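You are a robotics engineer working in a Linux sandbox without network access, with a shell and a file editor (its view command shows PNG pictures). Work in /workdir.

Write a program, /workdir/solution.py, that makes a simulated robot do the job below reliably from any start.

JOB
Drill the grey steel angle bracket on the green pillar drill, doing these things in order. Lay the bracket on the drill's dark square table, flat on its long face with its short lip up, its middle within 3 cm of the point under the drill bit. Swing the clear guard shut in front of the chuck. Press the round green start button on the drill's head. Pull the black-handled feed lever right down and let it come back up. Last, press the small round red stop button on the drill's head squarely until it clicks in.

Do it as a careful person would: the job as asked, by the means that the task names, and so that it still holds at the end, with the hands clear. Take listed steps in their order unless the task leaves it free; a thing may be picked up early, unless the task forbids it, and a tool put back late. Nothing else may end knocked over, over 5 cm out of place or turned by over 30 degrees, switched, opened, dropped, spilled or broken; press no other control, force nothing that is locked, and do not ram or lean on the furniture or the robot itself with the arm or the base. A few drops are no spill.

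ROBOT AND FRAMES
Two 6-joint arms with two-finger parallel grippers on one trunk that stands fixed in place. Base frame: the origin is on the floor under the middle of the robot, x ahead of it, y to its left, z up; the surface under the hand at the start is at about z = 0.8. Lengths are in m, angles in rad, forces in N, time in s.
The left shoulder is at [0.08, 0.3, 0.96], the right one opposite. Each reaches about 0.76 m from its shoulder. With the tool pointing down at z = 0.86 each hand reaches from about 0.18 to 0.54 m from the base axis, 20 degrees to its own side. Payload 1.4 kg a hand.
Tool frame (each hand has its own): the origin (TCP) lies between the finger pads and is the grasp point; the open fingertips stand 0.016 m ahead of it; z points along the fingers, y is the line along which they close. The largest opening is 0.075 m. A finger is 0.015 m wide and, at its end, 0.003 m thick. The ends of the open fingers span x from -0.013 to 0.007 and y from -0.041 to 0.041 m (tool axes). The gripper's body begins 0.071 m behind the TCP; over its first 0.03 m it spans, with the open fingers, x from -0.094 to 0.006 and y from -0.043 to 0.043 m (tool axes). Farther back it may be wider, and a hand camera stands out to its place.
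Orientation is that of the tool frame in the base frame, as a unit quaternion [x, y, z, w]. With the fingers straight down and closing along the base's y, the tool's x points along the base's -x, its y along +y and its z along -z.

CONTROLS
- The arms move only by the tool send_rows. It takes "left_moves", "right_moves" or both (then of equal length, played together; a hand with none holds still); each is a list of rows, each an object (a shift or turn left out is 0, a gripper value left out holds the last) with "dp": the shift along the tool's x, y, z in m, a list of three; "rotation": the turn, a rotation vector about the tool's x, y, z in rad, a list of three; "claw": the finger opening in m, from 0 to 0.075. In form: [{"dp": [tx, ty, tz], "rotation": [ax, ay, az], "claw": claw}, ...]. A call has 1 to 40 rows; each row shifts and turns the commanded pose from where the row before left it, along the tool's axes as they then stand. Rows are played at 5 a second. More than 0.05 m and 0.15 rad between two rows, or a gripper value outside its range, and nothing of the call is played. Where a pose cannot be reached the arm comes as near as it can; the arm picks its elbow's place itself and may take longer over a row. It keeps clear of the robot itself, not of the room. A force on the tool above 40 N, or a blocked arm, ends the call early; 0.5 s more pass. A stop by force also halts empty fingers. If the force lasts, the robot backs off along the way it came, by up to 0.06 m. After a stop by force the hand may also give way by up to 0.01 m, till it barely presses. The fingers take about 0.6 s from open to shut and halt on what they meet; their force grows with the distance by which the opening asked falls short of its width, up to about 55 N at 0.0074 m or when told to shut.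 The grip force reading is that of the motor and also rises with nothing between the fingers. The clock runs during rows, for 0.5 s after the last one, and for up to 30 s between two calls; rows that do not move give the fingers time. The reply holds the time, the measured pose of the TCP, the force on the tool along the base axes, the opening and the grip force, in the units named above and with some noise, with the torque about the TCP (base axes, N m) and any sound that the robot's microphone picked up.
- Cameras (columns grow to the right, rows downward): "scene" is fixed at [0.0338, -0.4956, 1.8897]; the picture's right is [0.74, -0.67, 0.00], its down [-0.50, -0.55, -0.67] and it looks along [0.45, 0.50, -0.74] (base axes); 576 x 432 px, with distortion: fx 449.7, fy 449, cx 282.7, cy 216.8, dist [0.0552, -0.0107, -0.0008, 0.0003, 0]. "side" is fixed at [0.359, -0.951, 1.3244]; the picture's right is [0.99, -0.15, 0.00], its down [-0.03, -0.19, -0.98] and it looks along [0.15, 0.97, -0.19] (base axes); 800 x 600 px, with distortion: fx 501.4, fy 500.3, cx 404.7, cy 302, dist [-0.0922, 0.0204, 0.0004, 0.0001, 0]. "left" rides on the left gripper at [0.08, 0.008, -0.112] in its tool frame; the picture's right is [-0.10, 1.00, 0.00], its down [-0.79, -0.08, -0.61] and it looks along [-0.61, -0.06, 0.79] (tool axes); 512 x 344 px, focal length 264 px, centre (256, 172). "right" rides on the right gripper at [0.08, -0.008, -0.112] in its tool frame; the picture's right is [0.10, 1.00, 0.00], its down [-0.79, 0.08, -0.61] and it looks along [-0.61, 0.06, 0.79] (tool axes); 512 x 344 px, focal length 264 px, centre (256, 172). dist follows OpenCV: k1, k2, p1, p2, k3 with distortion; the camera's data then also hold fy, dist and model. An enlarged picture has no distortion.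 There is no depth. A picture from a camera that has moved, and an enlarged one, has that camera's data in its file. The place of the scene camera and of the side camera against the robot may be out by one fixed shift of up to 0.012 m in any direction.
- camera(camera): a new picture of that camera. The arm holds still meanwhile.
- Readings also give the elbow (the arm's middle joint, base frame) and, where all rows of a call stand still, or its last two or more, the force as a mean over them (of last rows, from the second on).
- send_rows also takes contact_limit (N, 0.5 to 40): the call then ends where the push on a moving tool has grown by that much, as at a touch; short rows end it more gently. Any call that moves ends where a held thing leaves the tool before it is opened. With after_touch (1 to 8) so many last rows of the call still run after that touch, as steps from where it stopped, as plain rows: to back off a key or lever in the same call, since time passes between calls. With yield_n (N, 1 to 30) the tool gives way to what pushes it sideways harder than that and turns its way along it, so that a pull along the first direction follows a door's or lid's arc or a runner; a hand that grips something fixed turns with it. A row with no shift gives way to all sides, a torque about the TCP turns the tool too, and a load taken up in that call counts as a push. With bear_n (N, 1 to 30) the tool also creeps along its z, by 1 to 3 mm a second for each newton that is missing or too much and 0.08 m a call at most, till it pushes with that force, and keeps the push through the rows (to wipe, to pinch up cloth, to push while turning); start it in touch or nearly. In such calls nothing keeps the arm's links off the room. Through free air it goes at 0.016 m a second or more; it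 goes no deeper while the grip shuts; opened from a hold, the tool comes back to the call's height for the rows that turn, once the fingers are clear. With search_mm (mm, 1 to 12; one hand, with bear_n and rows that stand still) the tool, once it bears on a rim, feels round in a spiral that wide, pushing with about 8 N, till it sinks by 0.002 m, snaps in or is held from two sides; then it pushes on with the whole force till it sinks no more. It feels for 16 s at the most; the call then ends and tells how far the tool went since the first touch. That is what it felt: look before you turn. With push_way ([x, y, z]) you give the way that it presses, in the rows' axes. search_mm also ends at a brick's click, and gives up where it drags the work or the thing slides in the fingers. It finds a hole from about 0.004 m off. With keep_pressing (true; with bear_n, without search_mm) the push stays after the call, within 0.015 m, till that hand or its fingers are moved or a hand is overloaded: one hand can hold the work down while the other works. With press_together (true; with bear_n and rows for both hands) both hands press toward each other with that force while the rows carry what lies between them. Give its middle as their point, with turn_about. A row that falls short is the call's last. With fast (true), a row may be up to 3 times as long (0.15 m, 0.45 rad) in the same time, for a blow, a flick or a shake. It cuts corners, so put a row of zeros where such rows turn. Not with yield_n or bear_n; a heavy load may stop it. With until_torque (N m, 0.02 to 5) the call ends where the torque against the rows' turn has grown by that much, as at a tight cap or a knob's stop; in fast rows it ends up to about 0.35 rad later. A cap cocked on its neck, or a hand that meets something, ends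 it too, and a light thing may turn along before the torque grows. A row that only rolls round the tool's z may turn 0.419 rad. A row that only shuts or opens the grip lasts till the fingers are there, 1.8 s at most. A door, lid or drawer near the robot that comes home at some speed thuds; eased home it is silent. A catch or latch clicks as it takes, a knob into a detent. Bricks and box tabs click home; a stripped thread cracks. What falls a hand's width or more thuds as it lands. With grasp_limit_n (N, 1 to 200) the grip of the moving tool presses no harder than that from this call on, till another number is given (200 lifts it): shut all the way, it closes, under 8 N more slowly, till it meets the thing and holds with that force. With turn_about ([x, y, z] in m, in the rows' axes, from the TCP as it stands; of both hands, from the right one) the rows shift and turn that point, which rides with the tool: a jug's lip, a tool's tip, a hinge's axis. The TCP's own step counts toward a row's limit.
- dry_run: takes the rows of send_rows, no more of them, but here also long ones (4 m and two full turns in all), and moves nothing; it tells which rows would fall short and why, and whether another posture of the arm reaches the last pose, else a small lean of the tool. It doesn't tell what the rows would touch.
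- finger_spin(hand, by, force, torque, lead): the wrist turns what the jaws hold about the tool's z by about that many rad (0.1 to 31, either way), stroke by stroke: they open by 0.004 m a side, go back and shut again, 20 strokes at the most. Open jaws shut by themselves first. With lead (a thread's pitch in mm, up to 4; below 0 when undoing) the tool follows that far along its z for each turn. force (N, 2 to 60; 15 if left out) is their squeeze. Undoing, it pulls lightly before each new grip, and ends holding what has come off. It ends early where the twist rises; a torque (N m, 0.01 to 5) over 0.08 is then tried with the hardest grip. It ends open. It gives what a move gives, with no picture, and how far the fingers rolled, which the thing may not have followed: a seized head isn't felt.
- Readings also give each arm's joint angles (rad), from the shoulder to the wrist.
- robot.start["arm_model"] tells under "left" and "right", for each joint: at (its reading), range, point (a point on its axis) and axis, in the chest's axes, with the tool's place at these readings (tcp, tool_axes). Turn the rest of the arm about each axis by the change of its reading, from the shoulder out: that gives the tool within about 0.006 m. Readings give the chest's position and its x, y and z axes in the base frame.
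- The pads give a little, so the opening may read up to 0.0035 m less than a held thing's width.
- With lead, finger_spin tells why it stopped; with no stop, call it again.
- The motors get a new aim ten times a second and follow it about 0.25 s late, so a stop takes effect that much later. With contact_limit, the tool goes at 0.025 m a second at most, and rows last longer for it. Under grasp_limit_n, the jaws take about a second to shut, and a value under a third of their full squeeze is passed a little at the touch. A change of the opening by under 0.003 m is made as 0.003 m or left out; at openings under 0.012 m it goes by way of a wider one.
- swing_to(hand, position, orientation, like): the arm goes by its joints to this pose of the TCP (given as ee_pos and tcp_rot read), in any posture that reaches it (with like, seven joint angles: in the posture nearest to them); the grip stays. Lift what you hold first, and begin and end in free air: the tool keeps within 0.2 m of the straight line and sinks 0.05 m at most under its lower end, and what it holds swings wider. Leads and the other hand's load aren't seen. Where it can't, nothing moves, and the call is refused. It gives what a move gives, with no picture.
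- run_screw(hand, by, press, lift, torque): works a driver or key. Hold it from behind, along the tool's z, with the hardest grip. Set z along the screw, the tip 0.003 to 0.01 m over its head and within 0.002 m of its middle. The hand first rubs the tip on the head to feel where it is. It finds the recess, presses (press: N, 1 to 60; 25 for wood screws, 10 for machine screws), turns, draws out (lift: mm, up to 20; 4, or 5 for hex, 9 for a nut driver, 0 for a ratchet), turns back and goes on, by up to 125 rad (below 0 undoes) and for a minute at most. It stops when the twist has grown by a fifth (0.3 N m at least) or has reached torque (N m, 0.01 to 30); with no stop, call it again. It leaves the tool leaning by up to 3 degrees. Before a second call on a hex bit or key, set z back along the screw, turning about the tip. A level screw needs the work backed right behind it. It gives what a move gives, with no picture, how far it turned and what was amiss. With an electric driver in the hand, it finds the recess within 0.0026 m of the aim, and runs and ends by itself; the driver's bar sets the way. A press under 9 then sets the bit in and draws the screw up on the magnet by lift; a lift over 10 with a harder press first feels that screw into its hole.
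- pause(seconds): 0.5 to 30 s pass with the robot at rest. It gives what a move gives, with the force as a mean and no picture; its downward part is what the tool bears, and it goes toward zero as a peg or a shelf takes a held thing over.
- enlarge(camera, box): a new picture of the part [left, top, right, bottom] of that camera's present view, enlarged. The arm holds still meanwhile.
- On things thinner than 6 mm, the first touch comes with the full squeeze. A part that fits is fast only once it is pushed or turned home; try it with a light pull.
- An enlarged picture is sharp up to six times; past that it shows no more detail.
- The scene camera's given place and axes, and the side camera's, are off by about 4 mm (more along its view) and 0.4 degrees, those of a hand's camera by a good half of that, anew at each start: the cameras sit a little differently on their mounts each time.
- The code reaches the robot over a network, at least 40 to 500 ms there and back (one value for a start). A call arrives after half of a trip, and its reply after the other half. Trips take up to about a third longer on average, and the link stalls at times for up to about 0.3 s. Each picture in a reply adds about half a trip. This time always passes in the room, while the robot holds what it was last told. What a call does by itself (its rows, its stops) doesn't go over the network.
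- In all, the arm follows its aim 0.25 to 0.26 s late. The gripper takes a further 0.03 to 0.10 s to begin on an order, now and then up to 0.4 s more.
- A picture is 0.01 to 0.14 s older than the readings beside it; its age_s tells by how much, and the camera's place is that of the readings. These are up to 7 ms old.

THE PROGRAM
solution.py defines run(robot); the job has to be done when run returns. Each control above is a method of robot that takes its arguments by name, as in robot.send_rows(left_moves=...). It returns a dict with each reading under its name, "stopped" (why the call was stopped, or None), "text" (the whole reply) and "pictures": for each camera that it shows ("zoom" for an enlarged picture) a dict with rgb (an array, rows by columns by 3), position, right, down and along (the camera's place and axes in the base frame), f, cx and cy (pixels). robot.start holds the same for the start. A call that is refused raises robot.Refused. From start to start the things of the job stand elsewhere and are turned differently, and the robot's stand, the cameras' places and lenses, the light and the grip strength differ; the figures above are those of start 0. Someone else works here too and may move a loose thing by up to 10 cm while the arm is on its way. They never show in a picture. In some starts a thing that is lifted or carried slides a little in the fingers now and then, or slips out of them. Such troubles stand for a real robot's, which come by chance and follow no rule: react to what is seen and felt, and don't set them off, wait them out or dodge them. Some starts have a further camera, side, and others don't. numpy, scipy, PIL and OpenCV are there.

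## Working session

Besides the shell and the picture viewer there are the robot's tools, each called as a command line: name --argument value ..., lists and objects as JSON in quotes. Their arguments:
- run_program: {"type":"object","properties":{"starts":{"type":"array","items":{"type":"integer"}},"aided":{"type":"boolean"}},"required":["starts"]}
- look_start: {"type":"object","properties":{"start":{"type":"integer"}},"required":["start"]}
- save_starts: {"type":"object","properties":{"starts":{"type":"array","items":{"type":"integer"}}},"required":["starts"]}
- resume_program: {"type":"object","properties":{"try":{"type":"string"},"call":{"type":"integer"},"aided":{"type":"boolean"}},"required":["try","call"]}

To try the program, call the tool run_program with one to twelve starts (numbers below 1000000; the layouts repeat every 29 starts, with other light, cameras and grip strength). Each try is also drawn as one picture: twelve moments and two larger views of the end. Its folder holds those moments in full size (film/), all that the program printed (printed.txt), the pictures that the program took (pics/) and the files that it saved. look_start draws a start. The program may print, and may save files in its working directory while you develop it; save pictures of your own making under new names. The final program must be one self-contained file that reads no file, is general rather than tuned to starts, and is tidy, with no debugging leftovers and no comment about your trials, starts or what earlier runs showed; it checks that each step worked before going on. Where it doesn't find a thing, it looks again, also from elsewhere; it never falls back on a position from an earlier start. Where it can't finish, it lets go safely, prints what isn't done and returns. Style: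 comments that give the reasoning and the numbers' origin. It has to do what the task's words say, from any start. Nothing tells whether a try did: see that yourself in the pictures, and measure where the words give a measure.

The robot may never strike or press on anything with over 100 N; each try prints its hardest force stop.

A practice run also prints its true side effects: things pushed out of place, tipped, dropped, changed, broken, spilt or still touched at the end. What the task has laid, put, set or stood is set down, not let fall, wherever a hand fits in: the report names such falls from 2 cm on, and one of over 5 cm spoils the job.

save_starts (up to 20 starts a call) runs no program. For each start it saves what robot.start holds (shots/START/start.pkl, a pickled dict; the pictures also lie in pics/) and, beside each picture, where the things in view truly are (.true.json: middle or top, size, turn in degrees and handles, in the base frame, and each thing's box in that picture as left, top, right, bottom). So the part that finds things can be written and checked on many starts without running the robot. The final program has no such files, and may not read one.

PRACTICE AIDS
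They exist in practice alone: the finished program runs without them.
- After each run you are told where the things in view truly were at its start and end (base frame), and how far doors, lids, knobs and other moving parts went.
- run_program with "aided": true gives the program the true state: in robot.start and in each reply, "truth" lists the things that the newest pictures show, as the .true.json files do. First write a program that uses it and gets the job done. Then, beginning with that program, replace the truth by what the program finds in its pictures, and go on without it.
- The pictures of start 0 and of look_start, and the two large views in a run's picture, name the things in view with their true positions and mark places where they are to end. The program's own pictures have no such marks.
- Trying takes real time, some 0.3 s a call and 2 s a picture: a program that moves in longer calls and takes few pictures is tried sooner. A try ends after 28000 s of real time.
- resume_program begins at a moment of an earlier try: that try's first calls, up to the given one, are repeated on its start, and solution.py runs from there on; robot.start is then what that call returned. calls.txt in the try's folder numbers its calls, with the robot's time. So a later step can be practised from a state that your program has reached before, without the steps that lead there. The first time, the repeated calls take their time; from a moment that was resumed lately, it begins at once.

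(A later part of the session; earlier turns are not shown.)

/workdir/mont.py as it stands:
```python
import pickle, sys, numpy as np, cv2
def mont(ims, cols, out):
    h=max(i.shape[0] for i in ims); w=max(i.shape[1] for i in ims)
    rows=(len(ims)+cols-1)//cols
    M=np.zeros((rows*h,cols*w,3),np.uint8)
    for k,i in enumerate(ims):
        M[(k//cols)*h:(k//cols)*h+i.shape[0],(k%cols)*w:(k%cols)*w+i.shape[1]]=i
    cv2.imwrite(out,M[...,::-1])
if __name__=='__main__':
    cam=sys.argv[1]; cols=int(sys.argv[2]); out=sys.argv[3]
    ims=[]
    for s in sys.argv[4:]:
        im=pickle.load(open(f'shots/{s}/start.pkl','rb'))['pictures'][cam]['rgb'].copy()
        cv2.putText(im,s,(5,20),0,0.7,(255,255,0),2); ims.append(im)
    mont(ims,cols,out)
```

```bash
cd /workdir; cat > kin.py <<'E'
import numpy as np
from scipy.spatial.transform import Rotation as Rot
def rv(v): return Rot.from_rotvec(v).as_matrix()
def tool(yaw,pitch,roll=0):
    "yaw about z (deg), pitch forward from straight down, roll about the tool's z"
    R0=np.diag([-1.,1,-1])
    return rv([0,0,np.radians(yaw)])@rv([0,-np.radians(pitch),0])@R0@rv([0,0,np.radians(roll)])
def fk(m,q,chest=np.array([0,0,0.96]),all=False):
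    R=np.eye(3); t=np.zeros(3); pts=[]
    for a,p,ax,qq in zip(m['at'],m['point'],m['axis'],q):
        p=np.array(p); pts.append(R@p+t+chest)
        Rj=rv(np.array(ax)*(qq-a)); t=t+R@(p-Rj@p); R=R@Rj
    o=(R@np.array(m['tcp'])+t+chest, R@np.array(m['tool_axes']).T)
    return (o+(pts,)) if all else o
if __name__=='__main__':
    import pickle
    np.set_printoptions(precision=4,suppress=True)
    d=pickle.load(open('shots/0/start.pkl','rb'))
    for h in ('left','right'):
        m=d['arm_model'][h]
        for q in ([0,0,0,0,0,np.pi/2,0],[0,0,0,np.pi/2,0,np.pi/2,0],[0.3,0,0,np.pi/2,0,np.pi/2,0],[0,0,0,np.pi/2,0,np.pi/2+.3,0],[0,0,0,np.pi/2,0,np.pi/2,.3]):
            p,R,pts=fk(m,q,all=True); print(h,np.round(q,2),p,R[:,2],R[:,1]); 
            if q[3]==0: print(np.array(pts))
E
python3 kin.py
```

```text
left [0.   0.   0.   0.   0.   1.57 0.  ] [0.064  0.3    1.7093] [0.0001 0.0001 1.    ] [-0.      1.     -0.0001]
[[ 0.06    0.3     0.9191]
 [ 0.08    0.3     0.96  ]
 [ 0.08    0.3     0.96  ]
 [ 0.08    0.3     1.2239]
 [ 0.02    0.3     1.469 ]
 [-0.0194  0.2999  1.543 ]
 [ 0.02    0.3     1.5783]]
left [0.   0.   0.   1.57 0.   1.57 0.  ] [0.5654 0.2999 1.2399] [ 1.      0.0001 -0.0001] [-0.0001  1.      0.0001]
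left [0.3  0.   0.   1.57 0.   1.57 0.  ] [0.5428 0.1506 1.2399] [ 0.9553 -0.2955 -0.0001] [0.2954 0.9553 0.0001]
left [0.   0.   0.   1.57 0.   1.87 0.  ] [0.5579 0.3491 1.2399] [ 0.9553  0.2956 -0.0001] [-0.2956  0.9553  0.0001]
left [0.   0.   0.   1.57 0.   1.57 0.3 ] [0.5654 0.2869 1.2419] [ 1.      0.0001 -0.0001] [-0.0001  0.9553 -0.2954]
right [0.   0.   0.   0.   0.   1.57 0.  ] [ 0.0639 -0.3     1.7092] [-0.0001  0.0001  1.    ] [ 0.0002  1.     -0.    ]
[[ 0.06   -0.3     0.9191]
 [ 0.08   -0.3     0.96  ]
 [ 0.08   -0.3     0.96  ]
 [ 0.08   -0.3     1.2239]
 [ 0.02   -0.2999  1.469 ]
 [-0.0196 -0.3     1.5429]
 [ 0.0199 -0.3     1.5783]]
right [0.   0.   0.   1.57 0.   1.57 0.  ] [ 0.5652 -0.3     1.24  ] [ 1.     -0.      0.0001] [ 0.0001  1.     -0.0001]
right [0.3  0.   0.   1.57 0.   1.57 0.  ] [ 0.5427 -0.1507  1.24  ] [0.9554 0.2955 0.0001] [-0.2955  0.9553 -0.0001]
right [0.   0.   0.   1.57 0.   1.87 0.  ] [ 0.5578 -0.3492  1.24  ] [ 0.9554 -0.2956  0.0001] [ 0.2956  0.9553 -0.0001]
right [0.   0.   0.   1.57 0.   1.57 0.3 ] [ 0.5652 -0.287   1.242 ] [ 1.     -0.      0.0001] [0.     0.9553 0.2954]
```

```bash
cd /workdir; cat >> kin.py <<'E'
E
python3 - <<'E'
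import re
s=open('/workdir/kin.py').read()
s=s[:s.index("if __name__")]
s+='''
def ik(hand,p,R):
    "returns (yaw, shoulder, elbow, wristpitch, wristyaw, roll), slack in reach"
    sy=0.3 if hand=='left' else -0.3
    W=p-0.044*R[:,0]-0.1663*R[:,2]
    psi=np.arctan2(W[1]-sy,W[0]-0.06); er=np.array([np.cos(psi),np.sin(psi),0]); el=np.array([-er[1],er[0],0]); eu=np.array([0,0,1.])
    r=np.hypot(W[1]-sy,W[0]-0.06)-0.02; h=W[2]-0.96
    z=R[:,2]; wy=np.arcsin(z@el); phi=np.arctan2(z@er,z@eu)
    if phi<-np.pi/2: phi+=2*np.pi
    a,b=0.264,0.2523
    r4,h4=r-0.074*np.sin(phi),h-0.074*np.cos(phi); d=np.hypot(r4,h4); slack=a+b-d
    bend=np.arccos(np.clip((d*d-a*a-b*b)/(2*a*b),-1,1))
    q2=np.arctan2(r4,h4)-np.arctan2(b*np.sin(bend),a+b*np.cos(bend)); q3=bend+0.2402
    x0=np.cos(phi)*er-np.sin(phi)*eu
    roll=np.arctan2(np.cross(x0,R[:,0])@z,x0@R[:,0])
    return np.array([psi,q2,q3,phi-q2-q3,wy,roll]),slack
'''
open('/workdir/kin.py','w').write(s)
E
cat > t.py <<'E'
from kin import *
import pickle, json, glob
np.set_printoptions(precision=3,suppress=True)
d=pickle.load(open('shots/0/start.pkl','rb'))
print(ik('right',np.array(d['right_ee_pos']),Rot.from_quat(d['right_tcp_rot']).as_matrix()),d['right_joint angles'])
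for s in range(29):
    T={}
    for f in glob.glob(f'shots/{s}/pics/*.true.json'):
        for t in json.load(open(f))['things']: T[t['name']]=t
    b=np.array(T['engine bracket']['centre']); D=np.array(T['drill table']['top'])
    lip=b+[-0.005,0.041,0.005]; pl=D+[-0.012-0.005,0.03,0.02]
    def minp(p,yaw=0,hand='right'):
        for th in range(0,95,2):
            q,sl=ik(hand,p,tool(yaw,th))
            if sl>0.012 and abs(q[3])<1.5: return th
    print(s,b-D,'pick',minp(lip),'yaw20',minp(lip,20),'left',minp(lip,0,'left'),'place',minp(pl),minp(pl,20),minp(pl,30),'left',minp(pl,0,'left'))
E
python3 t.py
```

```text
(array([ 0.005,  0.469,  1.629,  1.048,  0.006, -0.003]), np.float64(0.1194172369342511)) [0.005, 0.468, 0.0, 1.63, 1.047, 1.564, -0.005]
0 [ 0.049 -0.306 -0.105] pick 42 yaw20 42 left None place 70 62 60 left 44
1 [-0.029 -0.176 -0.105] pick 40 yaw20 38 left None place 72 66 64 left 62
2 [-0.168 -0.088 -0.105] pick 16 yaw20 16 left 32 place 72 66 64 left 62
3 [ 0.104 -0.23  -0.105] pick 62 yaw20 60 left None place 70 62 60 left 44
4 [ 0.004 -0.308 -0.105] pick 30 yaw20 30 left None place 70 62 60 left 44
5 [-0.043 -0.217 -0.105] pick 24 yaw20 24 left 68 place 70 62 60 left 44
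6 [-0.081 -0.245 -0.105] pick 10 yaw20 10 left None place 52 48 48 left 58
7 [-0.151 -0.295 -0.105] pick 0 yaw20 0 left None place 52 48 48 left 58
8 [ 0.044 -0.336 -0.105] pick 38 yaw20 40 left None place 60 54 54 left 50
9 [-0.096 -0.227 -0.105] pick 12 yaw20 12 left 58 place 70 62 60 left 44
10 [-0.214 -0.257 -0.105] pick 0 yaw20 0 left 64 place 60 54 54 left 50
11 [-0.029 -0.208 -0.105] pick 36 yaw20 36 left None place 72 66 64 left 62
12 [-0.058 -0.172 -0.105] pick 32 yaw20 32 left None place 72 66 64 left 62
13 [-0.087 -0.281 -0.105] pick 8 yaw20 8 left None place 52 48 48 left 58
14 [-0.124 -0.243 -0.105] pick 14 yaw20 14 left None place 72 66 64 left 62
15 [-0.036 -0.177 -0.105] pick 38 yaw20 36 left None place 72 66 64 left 62
16 [-0.049 -0.257 -0.105] pick 30 yaw20 30 left None place 72 66 64 left 62
17 [-0.027 -0.268 -0.105] pick 36 yaw20 36 left None place 88 74 72 left 56
18 [-0.091 -0.273 -0.105] pick 20 yaw20 20 left None place 72 66 64 left 62
19 [-0.06  -0.236 -0.105] pick 28 yaw20 28 left None place 72 66 64 left 62
20 [ 0.009 -0.272 -0.105] pick 30 yaw20 32 left None place 52 48 48 left 58
21 [-0.219 -0.184 -0.105] pick 0 yaw20 0 left 44 place 72 66 64 left 62
22 [ 0.098 -0.229 -0.105] pick 60 yaw20 58 left None place 70 62 60 left 44
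23 [-0.109 -0.226 -0.105] pick 18 yaw20 18 left None place 72 66 64 left 62
24 [-0.141 -0.165 -0.105] pick 2 yaw20 2 left 44 place 60 54 54 left 50
25 [-0.09  -0.251 -0.105] pick 24 yaw20 22 left None place 88 74 72 left 56
26 [-0.089 -0.186 -0.105] pick 18 yaw20 16 left 48 place 70 62 60 left 44
27 [-0.062 -0.267 -0.105] pick 14 yaw20 14 left None place 60 54 54 left 50
28 [ 0.112 -0.17  -0.105] pick None yaw20 80 left 56 place None 92 82 left 24
```

```bash
cd /workdir; cat > dev.py <<'E'
import pickle, numpy as np, sys
from kin import *
np.set_printoptions(precision=4,suppress=True,linewidth=160)
def proj(c,p):
    d=np.array(p)-c['position']; z=d@c['along']
    return np.array([c['cx']+c['f']*(d@c['right'])/z, c['cy']+c['f']*(d@c['down'])/z]).T
class Dev:
    def __init__(s,robot):
        s.r=robot; s.log=[]; s.last=robot.start
        s.cmd={h:s.pose(h) for h in ('left','right')}
        s.T={t['name']:t for t in robot.start.get('truth',[])}
        s.cams=robot.start['pictures']
    def pose(s,h): return np.array(s.last[h+'_ee_pos']),Rot.from_quat(s.last[h+'_tcp_rot']).as_matrix()
    def rows(s,h,p,R,step=0.03,turn=0.1,claw=None):
        p0,R0=s.cmd[h]; w=Rot.from_matrix(R0.T@R).as_rotvec()
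        n=max(1,int(np.ceil(max(np.linalg.norm(p-p0)/step,np.linalg.norm(w)/turn))))
        out=[]
        for i in range(n):
            Ri=R0@rv(w*i/n); r={'dp':list(map(float,Ri.T@(p-p0)/n)),'rotation':list(map(float,w/n))}
            if claw is not None: r['claw']=claw
            out.append(r)
        s.cmd[h]=(np.array(p),R); return out
    def send(s,h,rows,**k):
        o=s.r.send_rows(**{h+'_moves':rows},**k); s.last=o
        for t in o.get('truth',[]): s.T[t['name']]=t
        p,R=s.pose(h)
        print(h,'t',o['time'],'cmd',s.cmd[h][0],'err',(p-s.cmd[h][0])*1000,np.degrees(Rot.from_matrix(R@s.cmd[h][1].T).as_rotvec()).round(1),'F',o[h+'_force'],'w',o[h+'_gripper_width'],o['stopped'] or '',list(o.get('pictures',{})), [l for l in o['text'].split('\n') if 'sound' in l or 'heard' in l])
        return o
    def go(s,h,p,R,step=0.03,turn=0.1,claw=None,**k):
        return s.send(h,s.rows(h,np.array(p,float),R,step,turn,claw),**k)
    def pic(s,cam,tag=''):
        o=s.r.camera(camera=cam); c=o['pictures'][cam]
        for t in o.get('truth',[]): s.T[t['name']]=t
        s.log.append(dict(tag=tag,cam=cam,pic=c,state={k:v for k,v in s.last.items() if k!='pictures'},T=dict(s.T))); return c
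    def zoom(s,cam,p,h,tag=''):
        c=s.cams[cam]; p=np.array(p); u=proj(c,p); r=h*c['f']/((p-c['position'])@c['along']); H,W=c['rgb'].shape[:2]
        box=[max(0,int(u[0]-r*4/3)),max(0,int(u[1]-r)),min(W,int(u[0]+r*4/3)),min(H,int(u[1]+r))]
        try: o=s.r.enlarge(camera=cam,box=box)
        except s.r.Refused as e: print('refused',e); return
        z=o['pictures']['zoom']
        for t in o.get('truth',[]): s.T[t['name']]=t
        s.log.append(dict(tag=tag,cam='z'+cam,pic=z,state={k:v for k,v in s.last.items() if k!='pictures'},T=dict(s.T))); return z
    def save(s): pickle.dump(s.log,open('log.pkl','wb'))
E
cat > solution.py <<'E'
import sys; sys.path.insert(0,'/workdir')
from dev import *
def run(robot):
    d=Dev(robot); D=np.array(d.T['drill table']['top']); B=np.array(d.T['engine bracket']['centre'])
    h='right'
    d.zoom('side',d.pose(h)[0]+[0,0,0.12],0.17,'grip'); 
    o=d.go(h,d.cmd[h][0]+[0,0,0.1],tool(0,0)); print(o['text'])
    d.send(h,[{}]); d.send(h,[{},{},{}])
    for p,R in ((D+[-0.22,-0.25,0.12],tool(20,15)),(D+[-0.22,-0.12,0.12],tool(20,30)),(D+[-0.22,-0.08,0.12],tool(10,50)),(D+[-0.2,-0.03,0.06],tool(10,60)),(D+[-0.22,-0.05,0.3],tool(0,70)),(D+[-0.14,-0.028,0.33],tool(0,85))):
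        print(ik(h,p,R)); d.go(h,p,R); d.pic(h); d.zoom('side',p-R[:,2]*0.06,0.15)
    d.go(h,D+[-0.14,-0.028,0.33],tool(0,85),claw=0.0); d.pic(h); d.zoom('side',p-R[:,2]*0.06,0.15); d.zoom('scene',p-R[:,2]*0.06,0.15)
    print(robot.dry_run(right_moves=[{'dp':[0,0,0.1]},{'dp':[0,0,0.1]},{'dp':[0,0,0.1]}])['text'])
    d.save()
E
```

```text
(no output)
```

run_program --starts '[4]' --aided true

```text
start 4: the program ran to its end; ended at 18 s after 27 calls; force stops 0; side effects: none; picture: runs/005_start4/film.png
truly, at the start (base frame, m): engine bracket middle [0.654, -0.258, 0.815], turned 90.0 degrees; drill table top [0.65, 0.05, 0.92], turned -90.0 degrees; chuck guard middle [0.633, 0.167, 1.076], turned to 90.0 degrees (shut 0.0, open 100.0); pillar drill start button middle [0.576, 0.078, 1.25], slid to -0.0 (shut 0.0, open 0.004); drill feed lever middle [0.591, -0.039, 1.305], turned to -0.0 degrees (shut 0.0, open 100.0); pillar drill stop button middle [0.576, 0.022, 1.25], slid to -0.0 (shut 0.0, open 0.004); wire wheel start button middle [0.581, -0.56, 0.86], slid to -0.0 (shut 0.0, open 0.004); hand tools drawer middle [0.603, -0.15, 0.659], slid to 0.0 (shut 0.0, open 0.359); wire wheel stop button middle [0.581, -0.615, 0.86], slid to -0.0 (shut 0.0, open 0.004); drill chuck middle [0.65, 0.05, 1.069], turned to 0.0 degrees (shut 0.0, open 360.0); pressed parts bin middle [0.67, 0.62, 0.84], turned -90.0 degrees; drill quill middle [0.65, 0.05, 1.143], slid to -0.0 (shut 0.0, open 0.08)
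truly, at the end (base frame, m): engine bracket middle [0.654, -0.258, 0.815], turned 90.0 degrees; drill table top [0.65, 0.05, 0.92], turned -90.0 degrees; chuck guard middle [0.633, 0.167, 1.076], turned to 90.0 degrees (shut 0.0, open 100.0); pillar drill start button middle [0.576, 0.078, 1.25], slid to -0.0 (shut 0.0, open 0.004); drill feed lever middle [0.591, -0.039, 1.305], turned to -0.0 degrees (shut 0.0, open 100.0); pillar drill stop button middle [0.576, 0.022, 1.25], slid to -0.0 (shut 0.0, open 0.004); drill quill middle [0.65, 0.05, 1.143], slid to -0.0 (shut 0.0, open 0.08); drill chuck middle [0.65, 0.05, 1.069], turned to 0.0 degrees (shut 0.0, open 360.0); pressed parts bin middle [0.67, 0.62, 0.84], turned -90.0 degrees
truly, parts that move: chuck guard turns from 0 (shut) to 100 (open) degrees: 90 at the start, 90 to 90 on the way, 90 at the end; pillar drill start button slides from 0 (shut) to 4 (open) mm: -0 at the start, -0 to -0 on the way, -0 at the end; drill feed lever turns from 0 (shut) to 100 (open) degrees: -0 at the start, -0 to -0 on the way, -0 at the end; pillar drill stop button slides from 0 (shut) to 4 (open) mm: -0 at the start, -0 to -0 on the way, -0 at the end; wire wheel start button slides from 0 (shut) to 4 (open) mm: -0 at the start, -0 to -0 on the way, -0 at the end; hand tools drawer slides from 0 (shut) to 359 (open) mm: 0 at the start, 0 to 0 on the way, 0 at the end; wire wheel stop button slides from 0 (shut) to 4 (open) mm: -0 at the start, -0 to -0 on the way, -0 at the end; drill chuck turns from 0 (shut) to 360 (open) degrees: 0 at the start, 0 to 0 on the way, 0 at the end
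.4] w 0.0751  [] []
time: 1.6
left_ee_pos: [0.3967, 0.2969, 0.8847]
left_tcp_rot: [0.006, 1.0, -0.003, 0.0]
left_force: [0.4, 0.5, -0.3]
left_torque: [-0.03, -0.02, 0.02]
left_gripper_width: 0.0751
left_grip_force: 0.0
left_joint angles: [0.007, 0.466, 0.0, 1.628, 1.045, 1.564, -0.005]
left_elbow: [0.1991, 0.299, 1.1962]
right_ee_pos: [0.395, -0.2979, 0.9801]
right_tcp_rot: [-0.004, 1.0, 0.0, -0.007]
right_force: [-2.9, -0.1, -2.4]
right_torque: [-0.01, -0.05, 0.03]
right_gripper_width: 0.0751
right_grip_force: 0.1
right_joint angles: [0.007, 0.433, 0.0, 1.299, 1.424, 1.571, 0.0]
right_elbow: [0.191, -0.2991, 1.1998]
right joints allow a turn about the tool's z of: [2.094, -2.094]
chest position: [-0.0, 0.0, 0.96]
chest axes: [[1.0, 0.0, 0.0], [0.0, 1.0, 0.0], [0.0, 0.0, 1.0]]
right t 2.5 cmd [ 0.3968 -0.2989  0.9841] err [-1.7  1.  -3.9] [0.  0.7 0.3] F [0.6, -0.5, -1.4] w 0.0751  [] []
right t 3.7 cmd [ 0.3968 -0.2989  0.9841] err [-1.7  1.1 -3.8] [0.  0.7 0.3] F [0.6, -0.4, -1.5] w 0.0751  [] []
(array([ 0.2638,  0.4081,  1.0752,  1.3974,  0.022 , -0.0823]), np.float64(0.044327622612530315))
right t 5.3 cmd [ 0.43 -0.2   1.04] err [-1.9 -1.7 -3.4] [-0.4  0.8 -0.4] F [-1.0, -0.4, -1.0] w 0.0751  [] []
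(array([ 0.5798,  0.3521,  1.2076,  1.0698, -0.1146,  0.2007]), np.float64(0.05919837571044784))
right t 7.4 cmd [ 0.43 -0.07  1.04] err [-1.6  0.4  0.4] [-0.   0.4  0.7] F [4.3, 1.7, 2.2] w 0.0751  [] []
(array([ 0.7481,  0.1802,  1.5786,  0.5969, -0.4287,  0.3936]), np.float64(0.11128737035430308))
right t 9.2 cmd [ 0.43 -0.03  1.04] err [ 0.3  0.5 -3.1] [-0.7  0.5  0.7] F [3.3, 3.1, 3.1] w 0.0751  [] []
(array([ 0.8363,  0.3062,  1.7725,  0.1238, -0.5612,  0.3714]), np.float64(0.14418070852368864))
right t 10.8 cmd [0.45 0.02 0.98] err [ 0.  -0.6  3.5] [0.6 0.2 0.2] F [1.1, 1.1, 2.5] w 0.0751  [] []
(array([ 0.9193,  0.3456,  0.8389,  0.9269, -0.8439,  0.4216]), np.float64(0.022947973613282435))
right t 13.7 cmd [0.43 0.   1.22] err [-1.2 -0.   0.5] [0.1 0.1 0.2] F [-3.2, -7.5, -9.0] w 0.0751  [] []
(array([ 0.8408,  0.4621,  0.8458,  0.3933, -0.8365,  0.0971]), np.float64(0.02347334107534932))
right t 15.2 cmd [0.51  0.022 1.25 ] err [-3.  -1.7  3.5] [0.1 0.1 0.1] F [2.1, 3.2, 3.5] w 0.0751  [] []
right t 16.8 cmd [0.51  0.022 1.25 ] err [-2.7 -1.4  3.8] [ 0.3 -0.1  0.2] F [-2.8, -1.8, -0.2] w 0.0  [] []
right hand would fall short: row 1, 2, 3 (row 1: the arm is stretched; short by 0.041 m and 0.0 rad; no clear posture reaches the last pose from here)
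```

```bash
cd /workdir; cat > show.py <<'E'
import pickle, sys, cv2
from mont import mont
run=sys.argv[1]; L=pickle.load(open(f'runs/{run}/log.pkl','rb'))
cols=int(sys.argv[2]); sc=float(sys.argv[3]); sel=sys.argv[4:]
idx=[i for i,l in enumerate(L) if str(i) in sel or l['cam'] in sel or l['tag'] in sel]
ims=[]
for i in idx:
    im=cv2.resize(L[i]['pic']['rgb'],None,fx=sc,fy=sc,interpolation=cv2.INTER_AREA if sc<1 else cv2.INTER_CUBIC); cv2.putText(im,f"{i} {L[i]['tag']}",(5,18),0,0.6,(255,255,0),2); ims.append(im)
mont(ims,cols,'v/a.png')
E
python3 show.py 005_start4 3 1 right; cp v/a.png v/b.png; python3 show.py 005_start4 2 0.8 0 8 12 14
```

```text
(no output)
```

View /workdir/v/b.png

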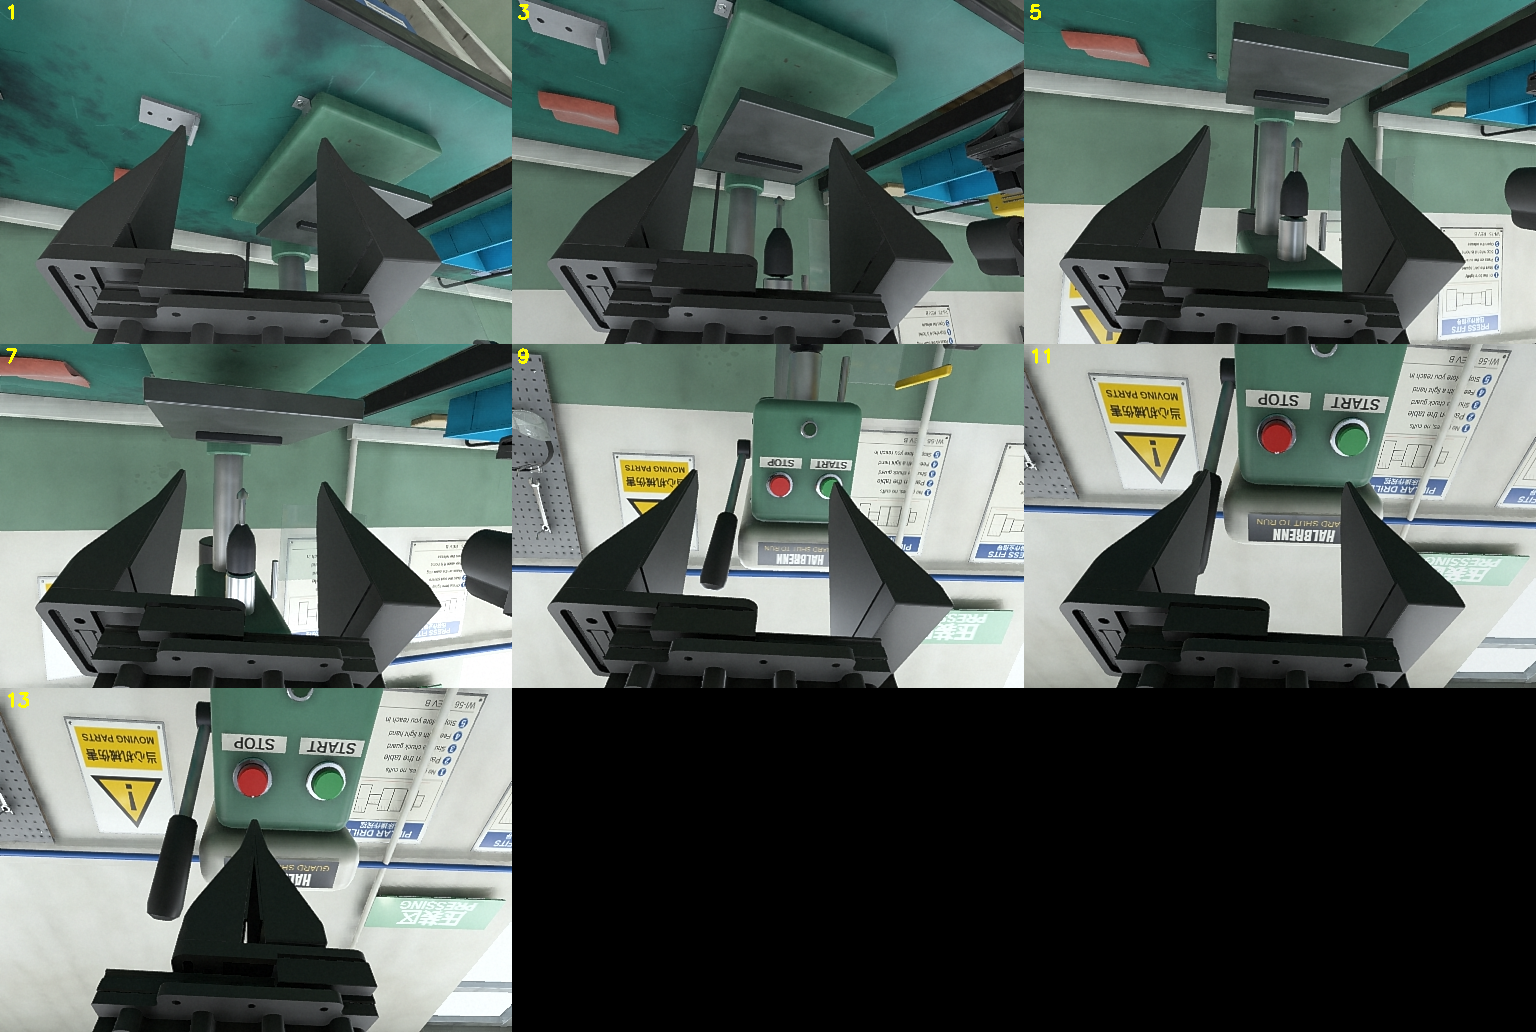

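View /workdir/v/a.png

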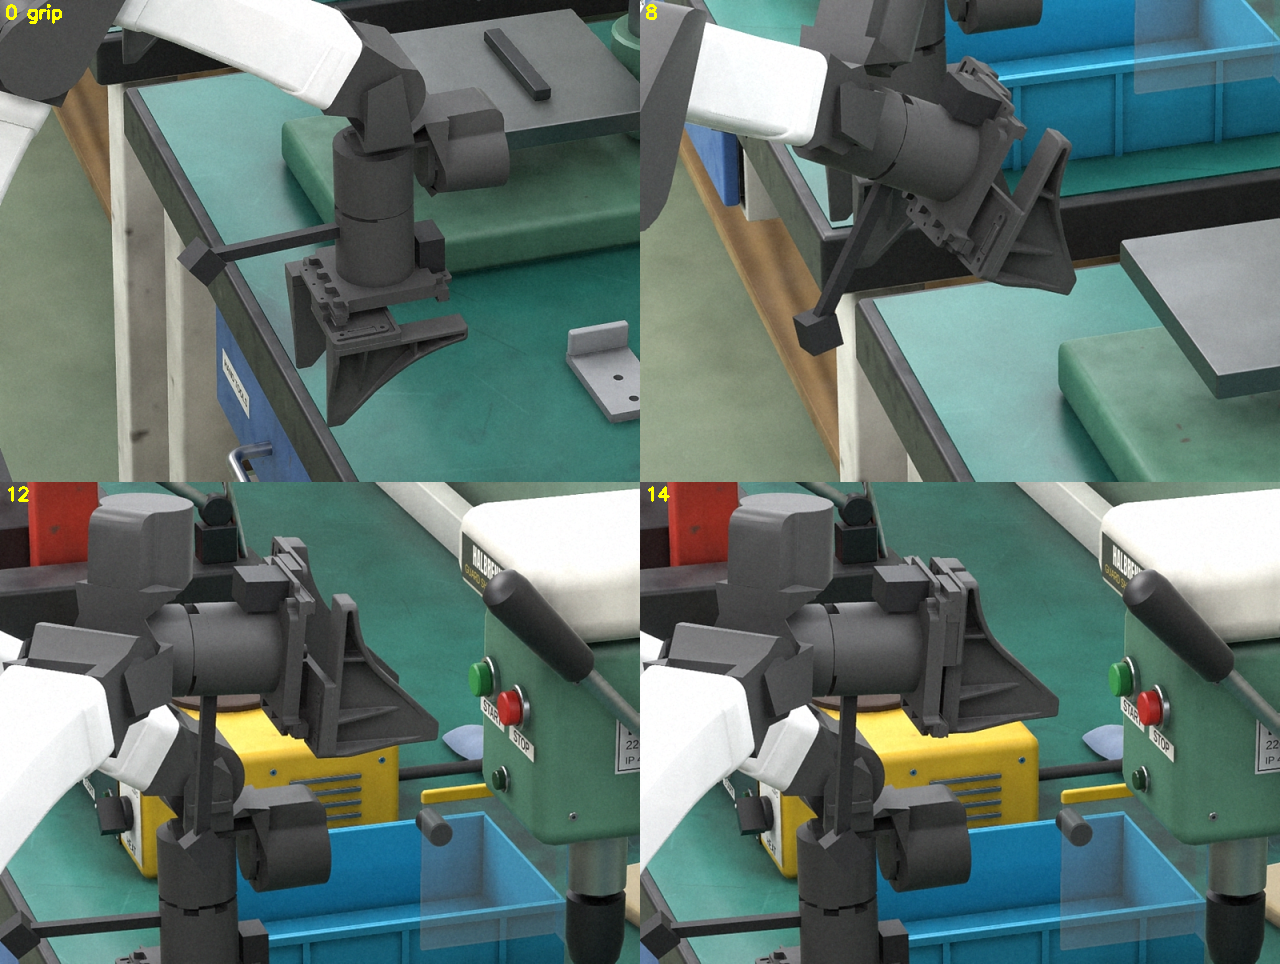

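```bash
cd /workdir; cat > fit0.py <<'E'
"development-only: parametrised model and bundle adjustment"
import numpy as np, cv2, pickle, json, glob, itertools
from kin import rv, Rot
np.set_printoptions(precision=4,suppress=True,linewidth=170)
PAR=dict(tx0=-.1,tx1=.128,ty=.1,tz=-.02,fx0=.029,fx1=.043,fy=.06,fz=.01,bx0=-.14,bx1=.24,by=.12,bz=-.08,br=.01,
 hx0=-.07,hx1=.21,hy=.056,hz0=.245,hr=.012,cx0=-.075,cx1=.35,cy=.07,cz0=.38,cz1=.44,cr=.02,colx=.16,colr=.03,qr=.019,chr=.02,
 ly=.05,lz0=.388,lz1=.416,sy0=.005,sy1=.051,sz0=.303,sz1=.314,butx=-.079,butr=.0095,levy=-.094,leva=47.,levr=.013,lev0=.11,lev1=.185,rodr=.006,ex=-.25)
def model(p):
    boxes=[((p['tx0'],-p['ty'],p['tz']),(p['tx1'],p['ty'],0),0),((p['fx0'],-p['fy'],0),(p['fx1'],p['fy'],p['fz']),0.0),
      ((p['bx0'],-p['by'],-.12),(p['bx1'],p['by'],p['bz']),p['br']),((p['hx0'],-p['hy'],p['hz0']),(p['hx1'],p['hy'],.40),p['hr']),
      ((p['cx0'],-p['cy'],p['cz0']),(p['cx1'],p['cy'],p['cz1']),p['cr'])]
    a=np.radians(p['leva']); d=np.array([-np.cos(a),0,np.sin(a)]); hub=np.array([.02,p['levy'],.3])
    rods=[((p['colx'],0,.03),(p['colx'],0,.24),p['colr']),((0,0,.19),(0,0,.24),p['qr']),((0,0,.15),(0,0,.178),p['chr']),
       (hub+d*p['lev0'],hub+d*p['lev1'],p['levr']),(hub+d*.03,hub+d*.1,p['rodr'])]
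    def rect(x,y0,y1,z0,z1): return [(x,y0,z0),(x,y1,z0),(x,y1,z1),(x,y0,z1)]
    faces=[rect(p['cx0']-.0005,-p['ly'],p['ly'],p['lz0'],p['lz1']),rect(p['hx0']-.0005,p['sy0'],p['sy1'],p['sz0'],p['sz1']),rect(p['hx0']-.0005,-p['sy1'],-p['sy0'],p['sz0'],p['sz1'])]
    for y in(-.028,.028): faces.append([(p['butx'],y+p['butr']*np.cos(t),.33+p['butr']*np.sin(t)) for t in np.arange(12)*np.pi/6])
    return boxes,rods,faces
def segs(m,eye,keys=None):
    boxes,rods,faces=m; out={}
    for bi,(lo,hi,r) in enumerate(boxes):
        lo,hi=np.array(lo),np.array(hi)
        for ax in range(3):
            i,j=(ax+1)%3,(ax+2)%3
            for si,sj in itertools.product((-1,1),(-1,1)):
                a=lo+r; b=hi-r; a=a.copy(); b=b.copy()
                a[i]=b[i]=(hi[i]-r if si>0 else lo[i]+r); a[j]=b[j]=(hi[j]-r if sj>0 else lo[j]+r)
                vi=si*(eye[i]-a[i])>r; vj=sj*(eye[j]-a[j])>r; k=('b',bi,ax,si,sj)
                if (k not in keys if keys is not None else not ((vi!=vj) or (vi and r==0))): continue
                if r>0:
                    n=np.cross(np.eye(3)[ax],eye-a); n/=np.linalg.norm(n); n*=np.sign(n[i]*si+n[j]*sj); a=a+r*n; b=b+r*n
                out[k]=(a,b)
    for ri,(a,b,r) in enumerate(rods):
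        a,b=np.array(a),np.array(b); n=np.cross(b-a,eye-a); n/=np.linalg.norm(n)
        for s in(-1,1): out[('r',ri,s)]=(a+s*r*n,b+s*r*n)
    for fi,f in enumerate(faces):
        if eye[0]<f[0][0]-0.12*np.linalg.norm(eye-f[0]) or keys is not None:
            for k in range(len(f)): out[('f',fi,k)]=(np.array(f[k]),np.array(f[(k+1)%len(f)]))
    return out if keys is None else {k:out[k] for k in keys}
def hidden(P,eye,m):
    h=np.zeros(len(P),bool); d=eye-P; d[np.abs(d)<1e-9]=1e-9
    bs=[(np.array(lo)+.3*r+.001,np.array(hi)-.3*r-.001) for lo,hi,r in m[0]]+[(np.array(a)-[r*.7,r*.7,0],np.array(b)+[r*.7,r*.7,0]) for a,b,r in m[1][:3]]
    for lo,hi in bs:
        t0=(lo-P)/d; t1=(hi-P)/d; tn=np.minimum(t0,t1).max(1); tf=np.maximum(t0,t1).min(1); h|=(tn<tf)&(tf>0)&(tn<1)
    return h
class V:
    def __init__(s,c,D,hand=None):
        rgb=c['rgb']; s.f,s.c=c['f'],np.array([c['cx'],c['cy']])
        if 'dist' in c:
            K=np.array([[c['f'],0,c['cx']],[0,c['fy'],c['cy']],[0,0,1]]); K2=K.copy(); K2[1,1]=c['f']; rgb=cv2.undistort(rgb,K,np.array(c['dist']),None,K2)
        s.rgb=rgb; s.im=cv2.GaussianBlur(np.log(rgb.astype(np.float32)+15),(0,0),0.8); s.hand=hand
        s.R0=Rot.from_matrix(np.array([c['right'],c['down'],c['along']])).as_matrix(); s.p0=c['position']-D; s.x=np.zeros(6)
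        s.mask=np.ones(rgb.shape[:2],np.uint8)
        if hand:
            poly=np.array([(30,344),(30,255),(70,200),(183,118),(194,122),(182,250),(250,250),(250,285),(310,285),(312,132),(330,132),(410,205),(448,258),(420,344)])
            if hand=='left': poly=poly*[-1,1]+[512,0]
            cv2.fillPoly(s.mask,[poly.astype(np.int32)],0); s.mask=cv2.erode(s.mask,np.ones((9,9)))
    def pose(s,x=None):
        x=s.x if x is None else x; return s.p0+x[3:], s.R0@rv(x[:3]).T
    def pr(s,P,x=None):
        p,R=s.pose(x); q=(P-p)@R.T; return s.f*q[:,:2]/np.maximum(q[:,2:],1e-3)+s.c-0.5
    def ok(s,u):
        H,W=s.mask.shape; i=np.round(u).astype(int); g=(i[:,0]>3)&(i[:,0]<W-4)&(i[:,1]>3)&(i[:,1]<H-4); g[g]=s.mask[i[g,1],i[g,0]]>0; return g
    def sample(s,m,px=6):
        eye=s.pose()[0]; S=segs(m,eye); s.keys=list(S); idx=[];ts=[]
        for k,(a,b) in enumerate(S.values()):
            n=int(np.clip(np.linalg.norm(b-a)*s.f/np.linalg.norm((a+b)/2-eye)/px,1,25)); idx+=[k]*n; ts+=list((np.arange(n)+.5)/n)
        s.idx,s.ts=np.array(idx),np.array(ts); P,T=s.pts(m); g=~hidden(P,eye,m)&s.ok(s.pr(P)); s.idx,s.ts=s.idx[g],s.ts[g]
    def pts(s,m):
        A=np.array(list(segs(m,s.pose()[0],s.keys).values()))[s.idx]; T=A[:,1]-A[:,0]; return A[:,0]+s.ts[:,None]*T,T
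    def search(s,m,L):
        P,T=s.pts(m); u=s.pr(P); t=s.pr(P+1e-3*T)-u; t/=np.linalg.norm(t,axis=1)[:,None]+1e-12; n=t[:,::-1]*[1,-1]
        k=np.arange(-L-1,L+1.01,0.5); pf=0
        for o in(-1,0,1):
            g=(u[:,None]+k[None,:,None]*n[:,None]+o*t[:,None]).astype(np.float32); pf=pf+cv2.remap(s.im,g[...,0],g[...,1],cv2.INTER_LINEAR,borderMode=cv2.BORDER_REPLICATE)/3
        d=pf[:,2:]-pf[:,:-2]; e=np.sqrt((d.mean(2)**2)+9*d.var(2)); k=k[1:-1]
        pk=(e[:,1:-1]>=e[:,:-2])&(e[:,1:-1]>=e[:,2:]); sc=np.minimum(e[:,1:-1],.15)*np.exp(-.5*(k[1:-1]/(0.6*L))**2)*pk
        j=sc.argmax(1)+1; r=np.arange(len(j)); a,b,c=e[r,j-1],e[r,j],e[r,j+1]
        off=k[j]+0.5*np.clip(0.5*(a-c)/np.minimum(a-2*b+c,-1e-9),-1,1); s.tgt=u+off[:,None]*n; s.n=n; s.w=np.clip(b/.1,0,1)*(sc.max(1)>0.015)
    def res(s,P,x=None): return ((s.pr(P,x)-s.tgt)*s.n).sum(1)
    def coarse(s,m,rng,step):
        P,T=s.pts(m); u=s.pr(P); t=s.pr(P+1e-3*T)-u; ang=np.arctan2(t[:,1],t[:,0])+np.pi/2; b=np.round(ang/(np.pi/8)).astype(int)%8
        gx=cv2.Sobel(s.im,-1,1,0)/8; gy=cv2.Sobel(s.im,-1,0,1)/8; maps=[]
        for k in range(8):
            d=gx*np.cos(k*np.pi/8)+gy*np.sin(k*np.pi/8); maps.append(np.sqrt(d.mean(2)**2+9*d.var(2)))
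        maps=np.array(maps); top=maps.max(0); maps=np.minimum(top,.1)*(maps/(top+1e-6))**4*s.mask
        maps=np.array([cv2.dilate(x.astype(np.float32),np.ones((3,3))) for x in maps]); H,W=s.mask.shape
        g=np.arange(-rng,rng+1e-9,step); best=(-1,0); p,R=s.pose(); q=(P-p)@R.T
        for c in (g[::2] if s.hand else [0]):
            W3=np.array([(a,b_,c) for a in g for b_ in g]); Q=np.einsum('kij,nj->kni',rv(W3),q); U=np.round(s.f*Q[...,:2]/Q[...,2:]+s.c-.5).astype(int)
            sc=maps[b[None],U[...,1].clip(0,H-1),U[...,0].clip(0,W-1)].mean(1)
            if sc.max()>best[0]: best=(sc.max(),W3[sc.argmax()])
        s.x[:3]=Rot.from_matrix((s.R0.T@rv(best[1])@R).T).as_rotvec()
    def refine(s,m,Ls,sig):
        for L in Ls:
            s.sample(m); s.search(m,L); P,_=s.pts(m)
            for it in range(4):
                r=s.res(P); J=np.array([(s.res(P,s.x+1e-5*e)-r)/1e-5 for e in np.eye(6)]).T
                w=s.w/(1+(r/(L/4))**2)/4; s.x-=np.linalg.solve(J.T@(w[:,None]*J)+np.diag(1/sig**2),J.T@(w*r)+s.x/sig**2)
        return float(np.mean((np.abs(s.res(P))<1)&(s.w>0)))
    def draw(s,m,z=1):
        im=cv2.resize(s.rgb,None,fx=z,fy=z,interpolation=cv2.INTER_CUBIC); s.sample(m); 
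        for u in s.pr(s.pts(m)[0]): cv2.circle(im,tuple(np.round((u+.5)*z-.5).astype(int)),1,(255,0,255),-1)
        return im
def bundle(vs,par,fixed=(),iters=8):
    names=[k for k in par if k not in fixed]; par=dict(par); par0=dict(par)
    for it in range(iters):
        m=model(par); H=np.diag([1/(2 if k=='leva' else .01)**2 for k in names]); g=H@np.array([par[k]-par0[k] for k in names]); ms=[model({**par,k:par[k]+1e-5}) for k in names]
        for v in vs:
            L=max(2,int(v.f/np.linalg.norm(v.p0)*(.008 if it<3 else .004 if it<5 else .002))); sig=np.array([.08]*3+[.02]*3) if v.hand else np.array([.007]*3+[.008]*3)
            v.refine(m,[L],sig); P,_=v.pts(m); r=v.res(P); w=v.w/(1+(r/(L/3))**2)/4
            Jc=np.array([(v.res(P,v.x+1e-5*e)-r)/1e-5 for e in np.eye(6)]).T; Jm=np.array([(v.res(v.pts(mm)[0])-r)/1e-5 for mm in ms]).T
            A=np.linalg.inv(Jc.T@(w[:,None]*Jc)+np.diag(1/sig**2)); B=Jm.T@(w[:,None]*Jc)
            H=H+Jm.T@(w[:,None]*Jm)-B@A@B.T; g=g+Jm.T@(w*r)-B@A@(Jc.T@(w*r)+v.x/sig**2)
        for k,d in zip(names,np.linalg.solve(H,g)): par[k]-=d
    return par
def truth(s):
    T={}
    for f in glob.glob(f'shots/{s}/pics/*.true.json'):
        for t in json.load(open(f))['things']: T[t['name']]=t
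    return T
E
cat > t.py <<'E'
from fit0 import *
from mont import mont
m=model(PAR); vs=[]
for i,c in enumerate(pickle.load(open('runs/004_start2/zooms.pkl','rb'))):
    if i%4!=3: vs.append(V(c,np.array([.7,0,.92])))
for s in (0,1,3,4,5,10,12,14,20,21,24,28,30,37):
    d=pickle.load(open(f'shots/{s}/start.pkl','rb')); D=np.array(truth(s)['drill table']['top'])
    for k in('scene','side'): vs.append(V(d['pictures'][k],D))
for v in vs:
    v.sample(m); v.coarse(m,.025,1.5/v.f if v.f<1000 else .0015); print(round(v.refine(m,[6,4,3],np.array([.007]*3+[.008]*3)),2),end=' ')
par=bundle(vs,PAR,fixed=('ex',)); print({k:round(float(v),4) for k,v in par.items()}); m=model(par)
for v in vs: print(round(v.refine(m,[4,3],np.array([.007]*3+[.008]*3)),2),end=' ')
pickle.dump(par,open('par.pkl','wb'))
mont([vs[i].draw(m) for i in(3,4,0,1)],2,'v/a.png')
E
time python3 t.py
```

```text
0.66 0.6 0.51 0.62 0.43 0.51 0.74 0.58 0.72 0.61 0.74 0.73 0.71 0.71 0.64 0.64 0.61 0.64 0.65 0.77 0.66 0.64 0.57 0.65 0.61 0.66 0.65 0.6 0.54 0.68 0.68 0.65 0.61 0.62 {'tx0': -0.0998, 'tx1': 0.1281, 'ty': 0.0998, 'tz': -0.018, 'fx0': 0.0297, 'fx1': 0.0441, 'fy': 0.0587, 'fz': 0.0109, 'bx0': -0.1415, 'bx1': 0.2408, 'by': 0.1214, 'bz': -0.0773, 'br': 0.0134, 'hx0': -0.0651, 'hx1': 0.2096, 'hy': 0.0602, 'hz0': 0.2413, 'hr': 0.0144, 'cx0': -0.0742, 'cx1': 0.3535, 'cy': 0.0755, 'cz0': 0.3811, 'cz1': 0.4407, 'cr': 0.0207, 'colx': 0.1643, 'colr': 0.0325, 'qr': 0.02, 'chr': 0.0196, 'ly': 0.0463, 'lz0': 0.3894, 'lz1': 0.4192, 'sy0': 0.0047, 'sy1': 0.0514, 'sz0': 0.3002, 'sz1': 0.3124, 'butx': -0.0776, 'butr': 0.011, 'levy': -0.0853, 'leva': 47.1422, 'levr': 0.013, 'lev0': 0.1102, 'lev1': 0.1851, 'rodr': 0.0062, 'ex': -0.25}
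0.87 0.77 0.83 0.82 0.55 0.71 0.84 0.75 0.87 0.78 0.83 0.81 0.79 0.75 0.69 0.72 0.8 0.71 0.81 0.83 0.8 0.72 0.74 0.81 0.7 0.74 0.71 0.7 0.77 0.73 0.74 0.75 0.78 0.75 
real	0m41.478s
user	1m1.515s
sys	0m1.509s
```

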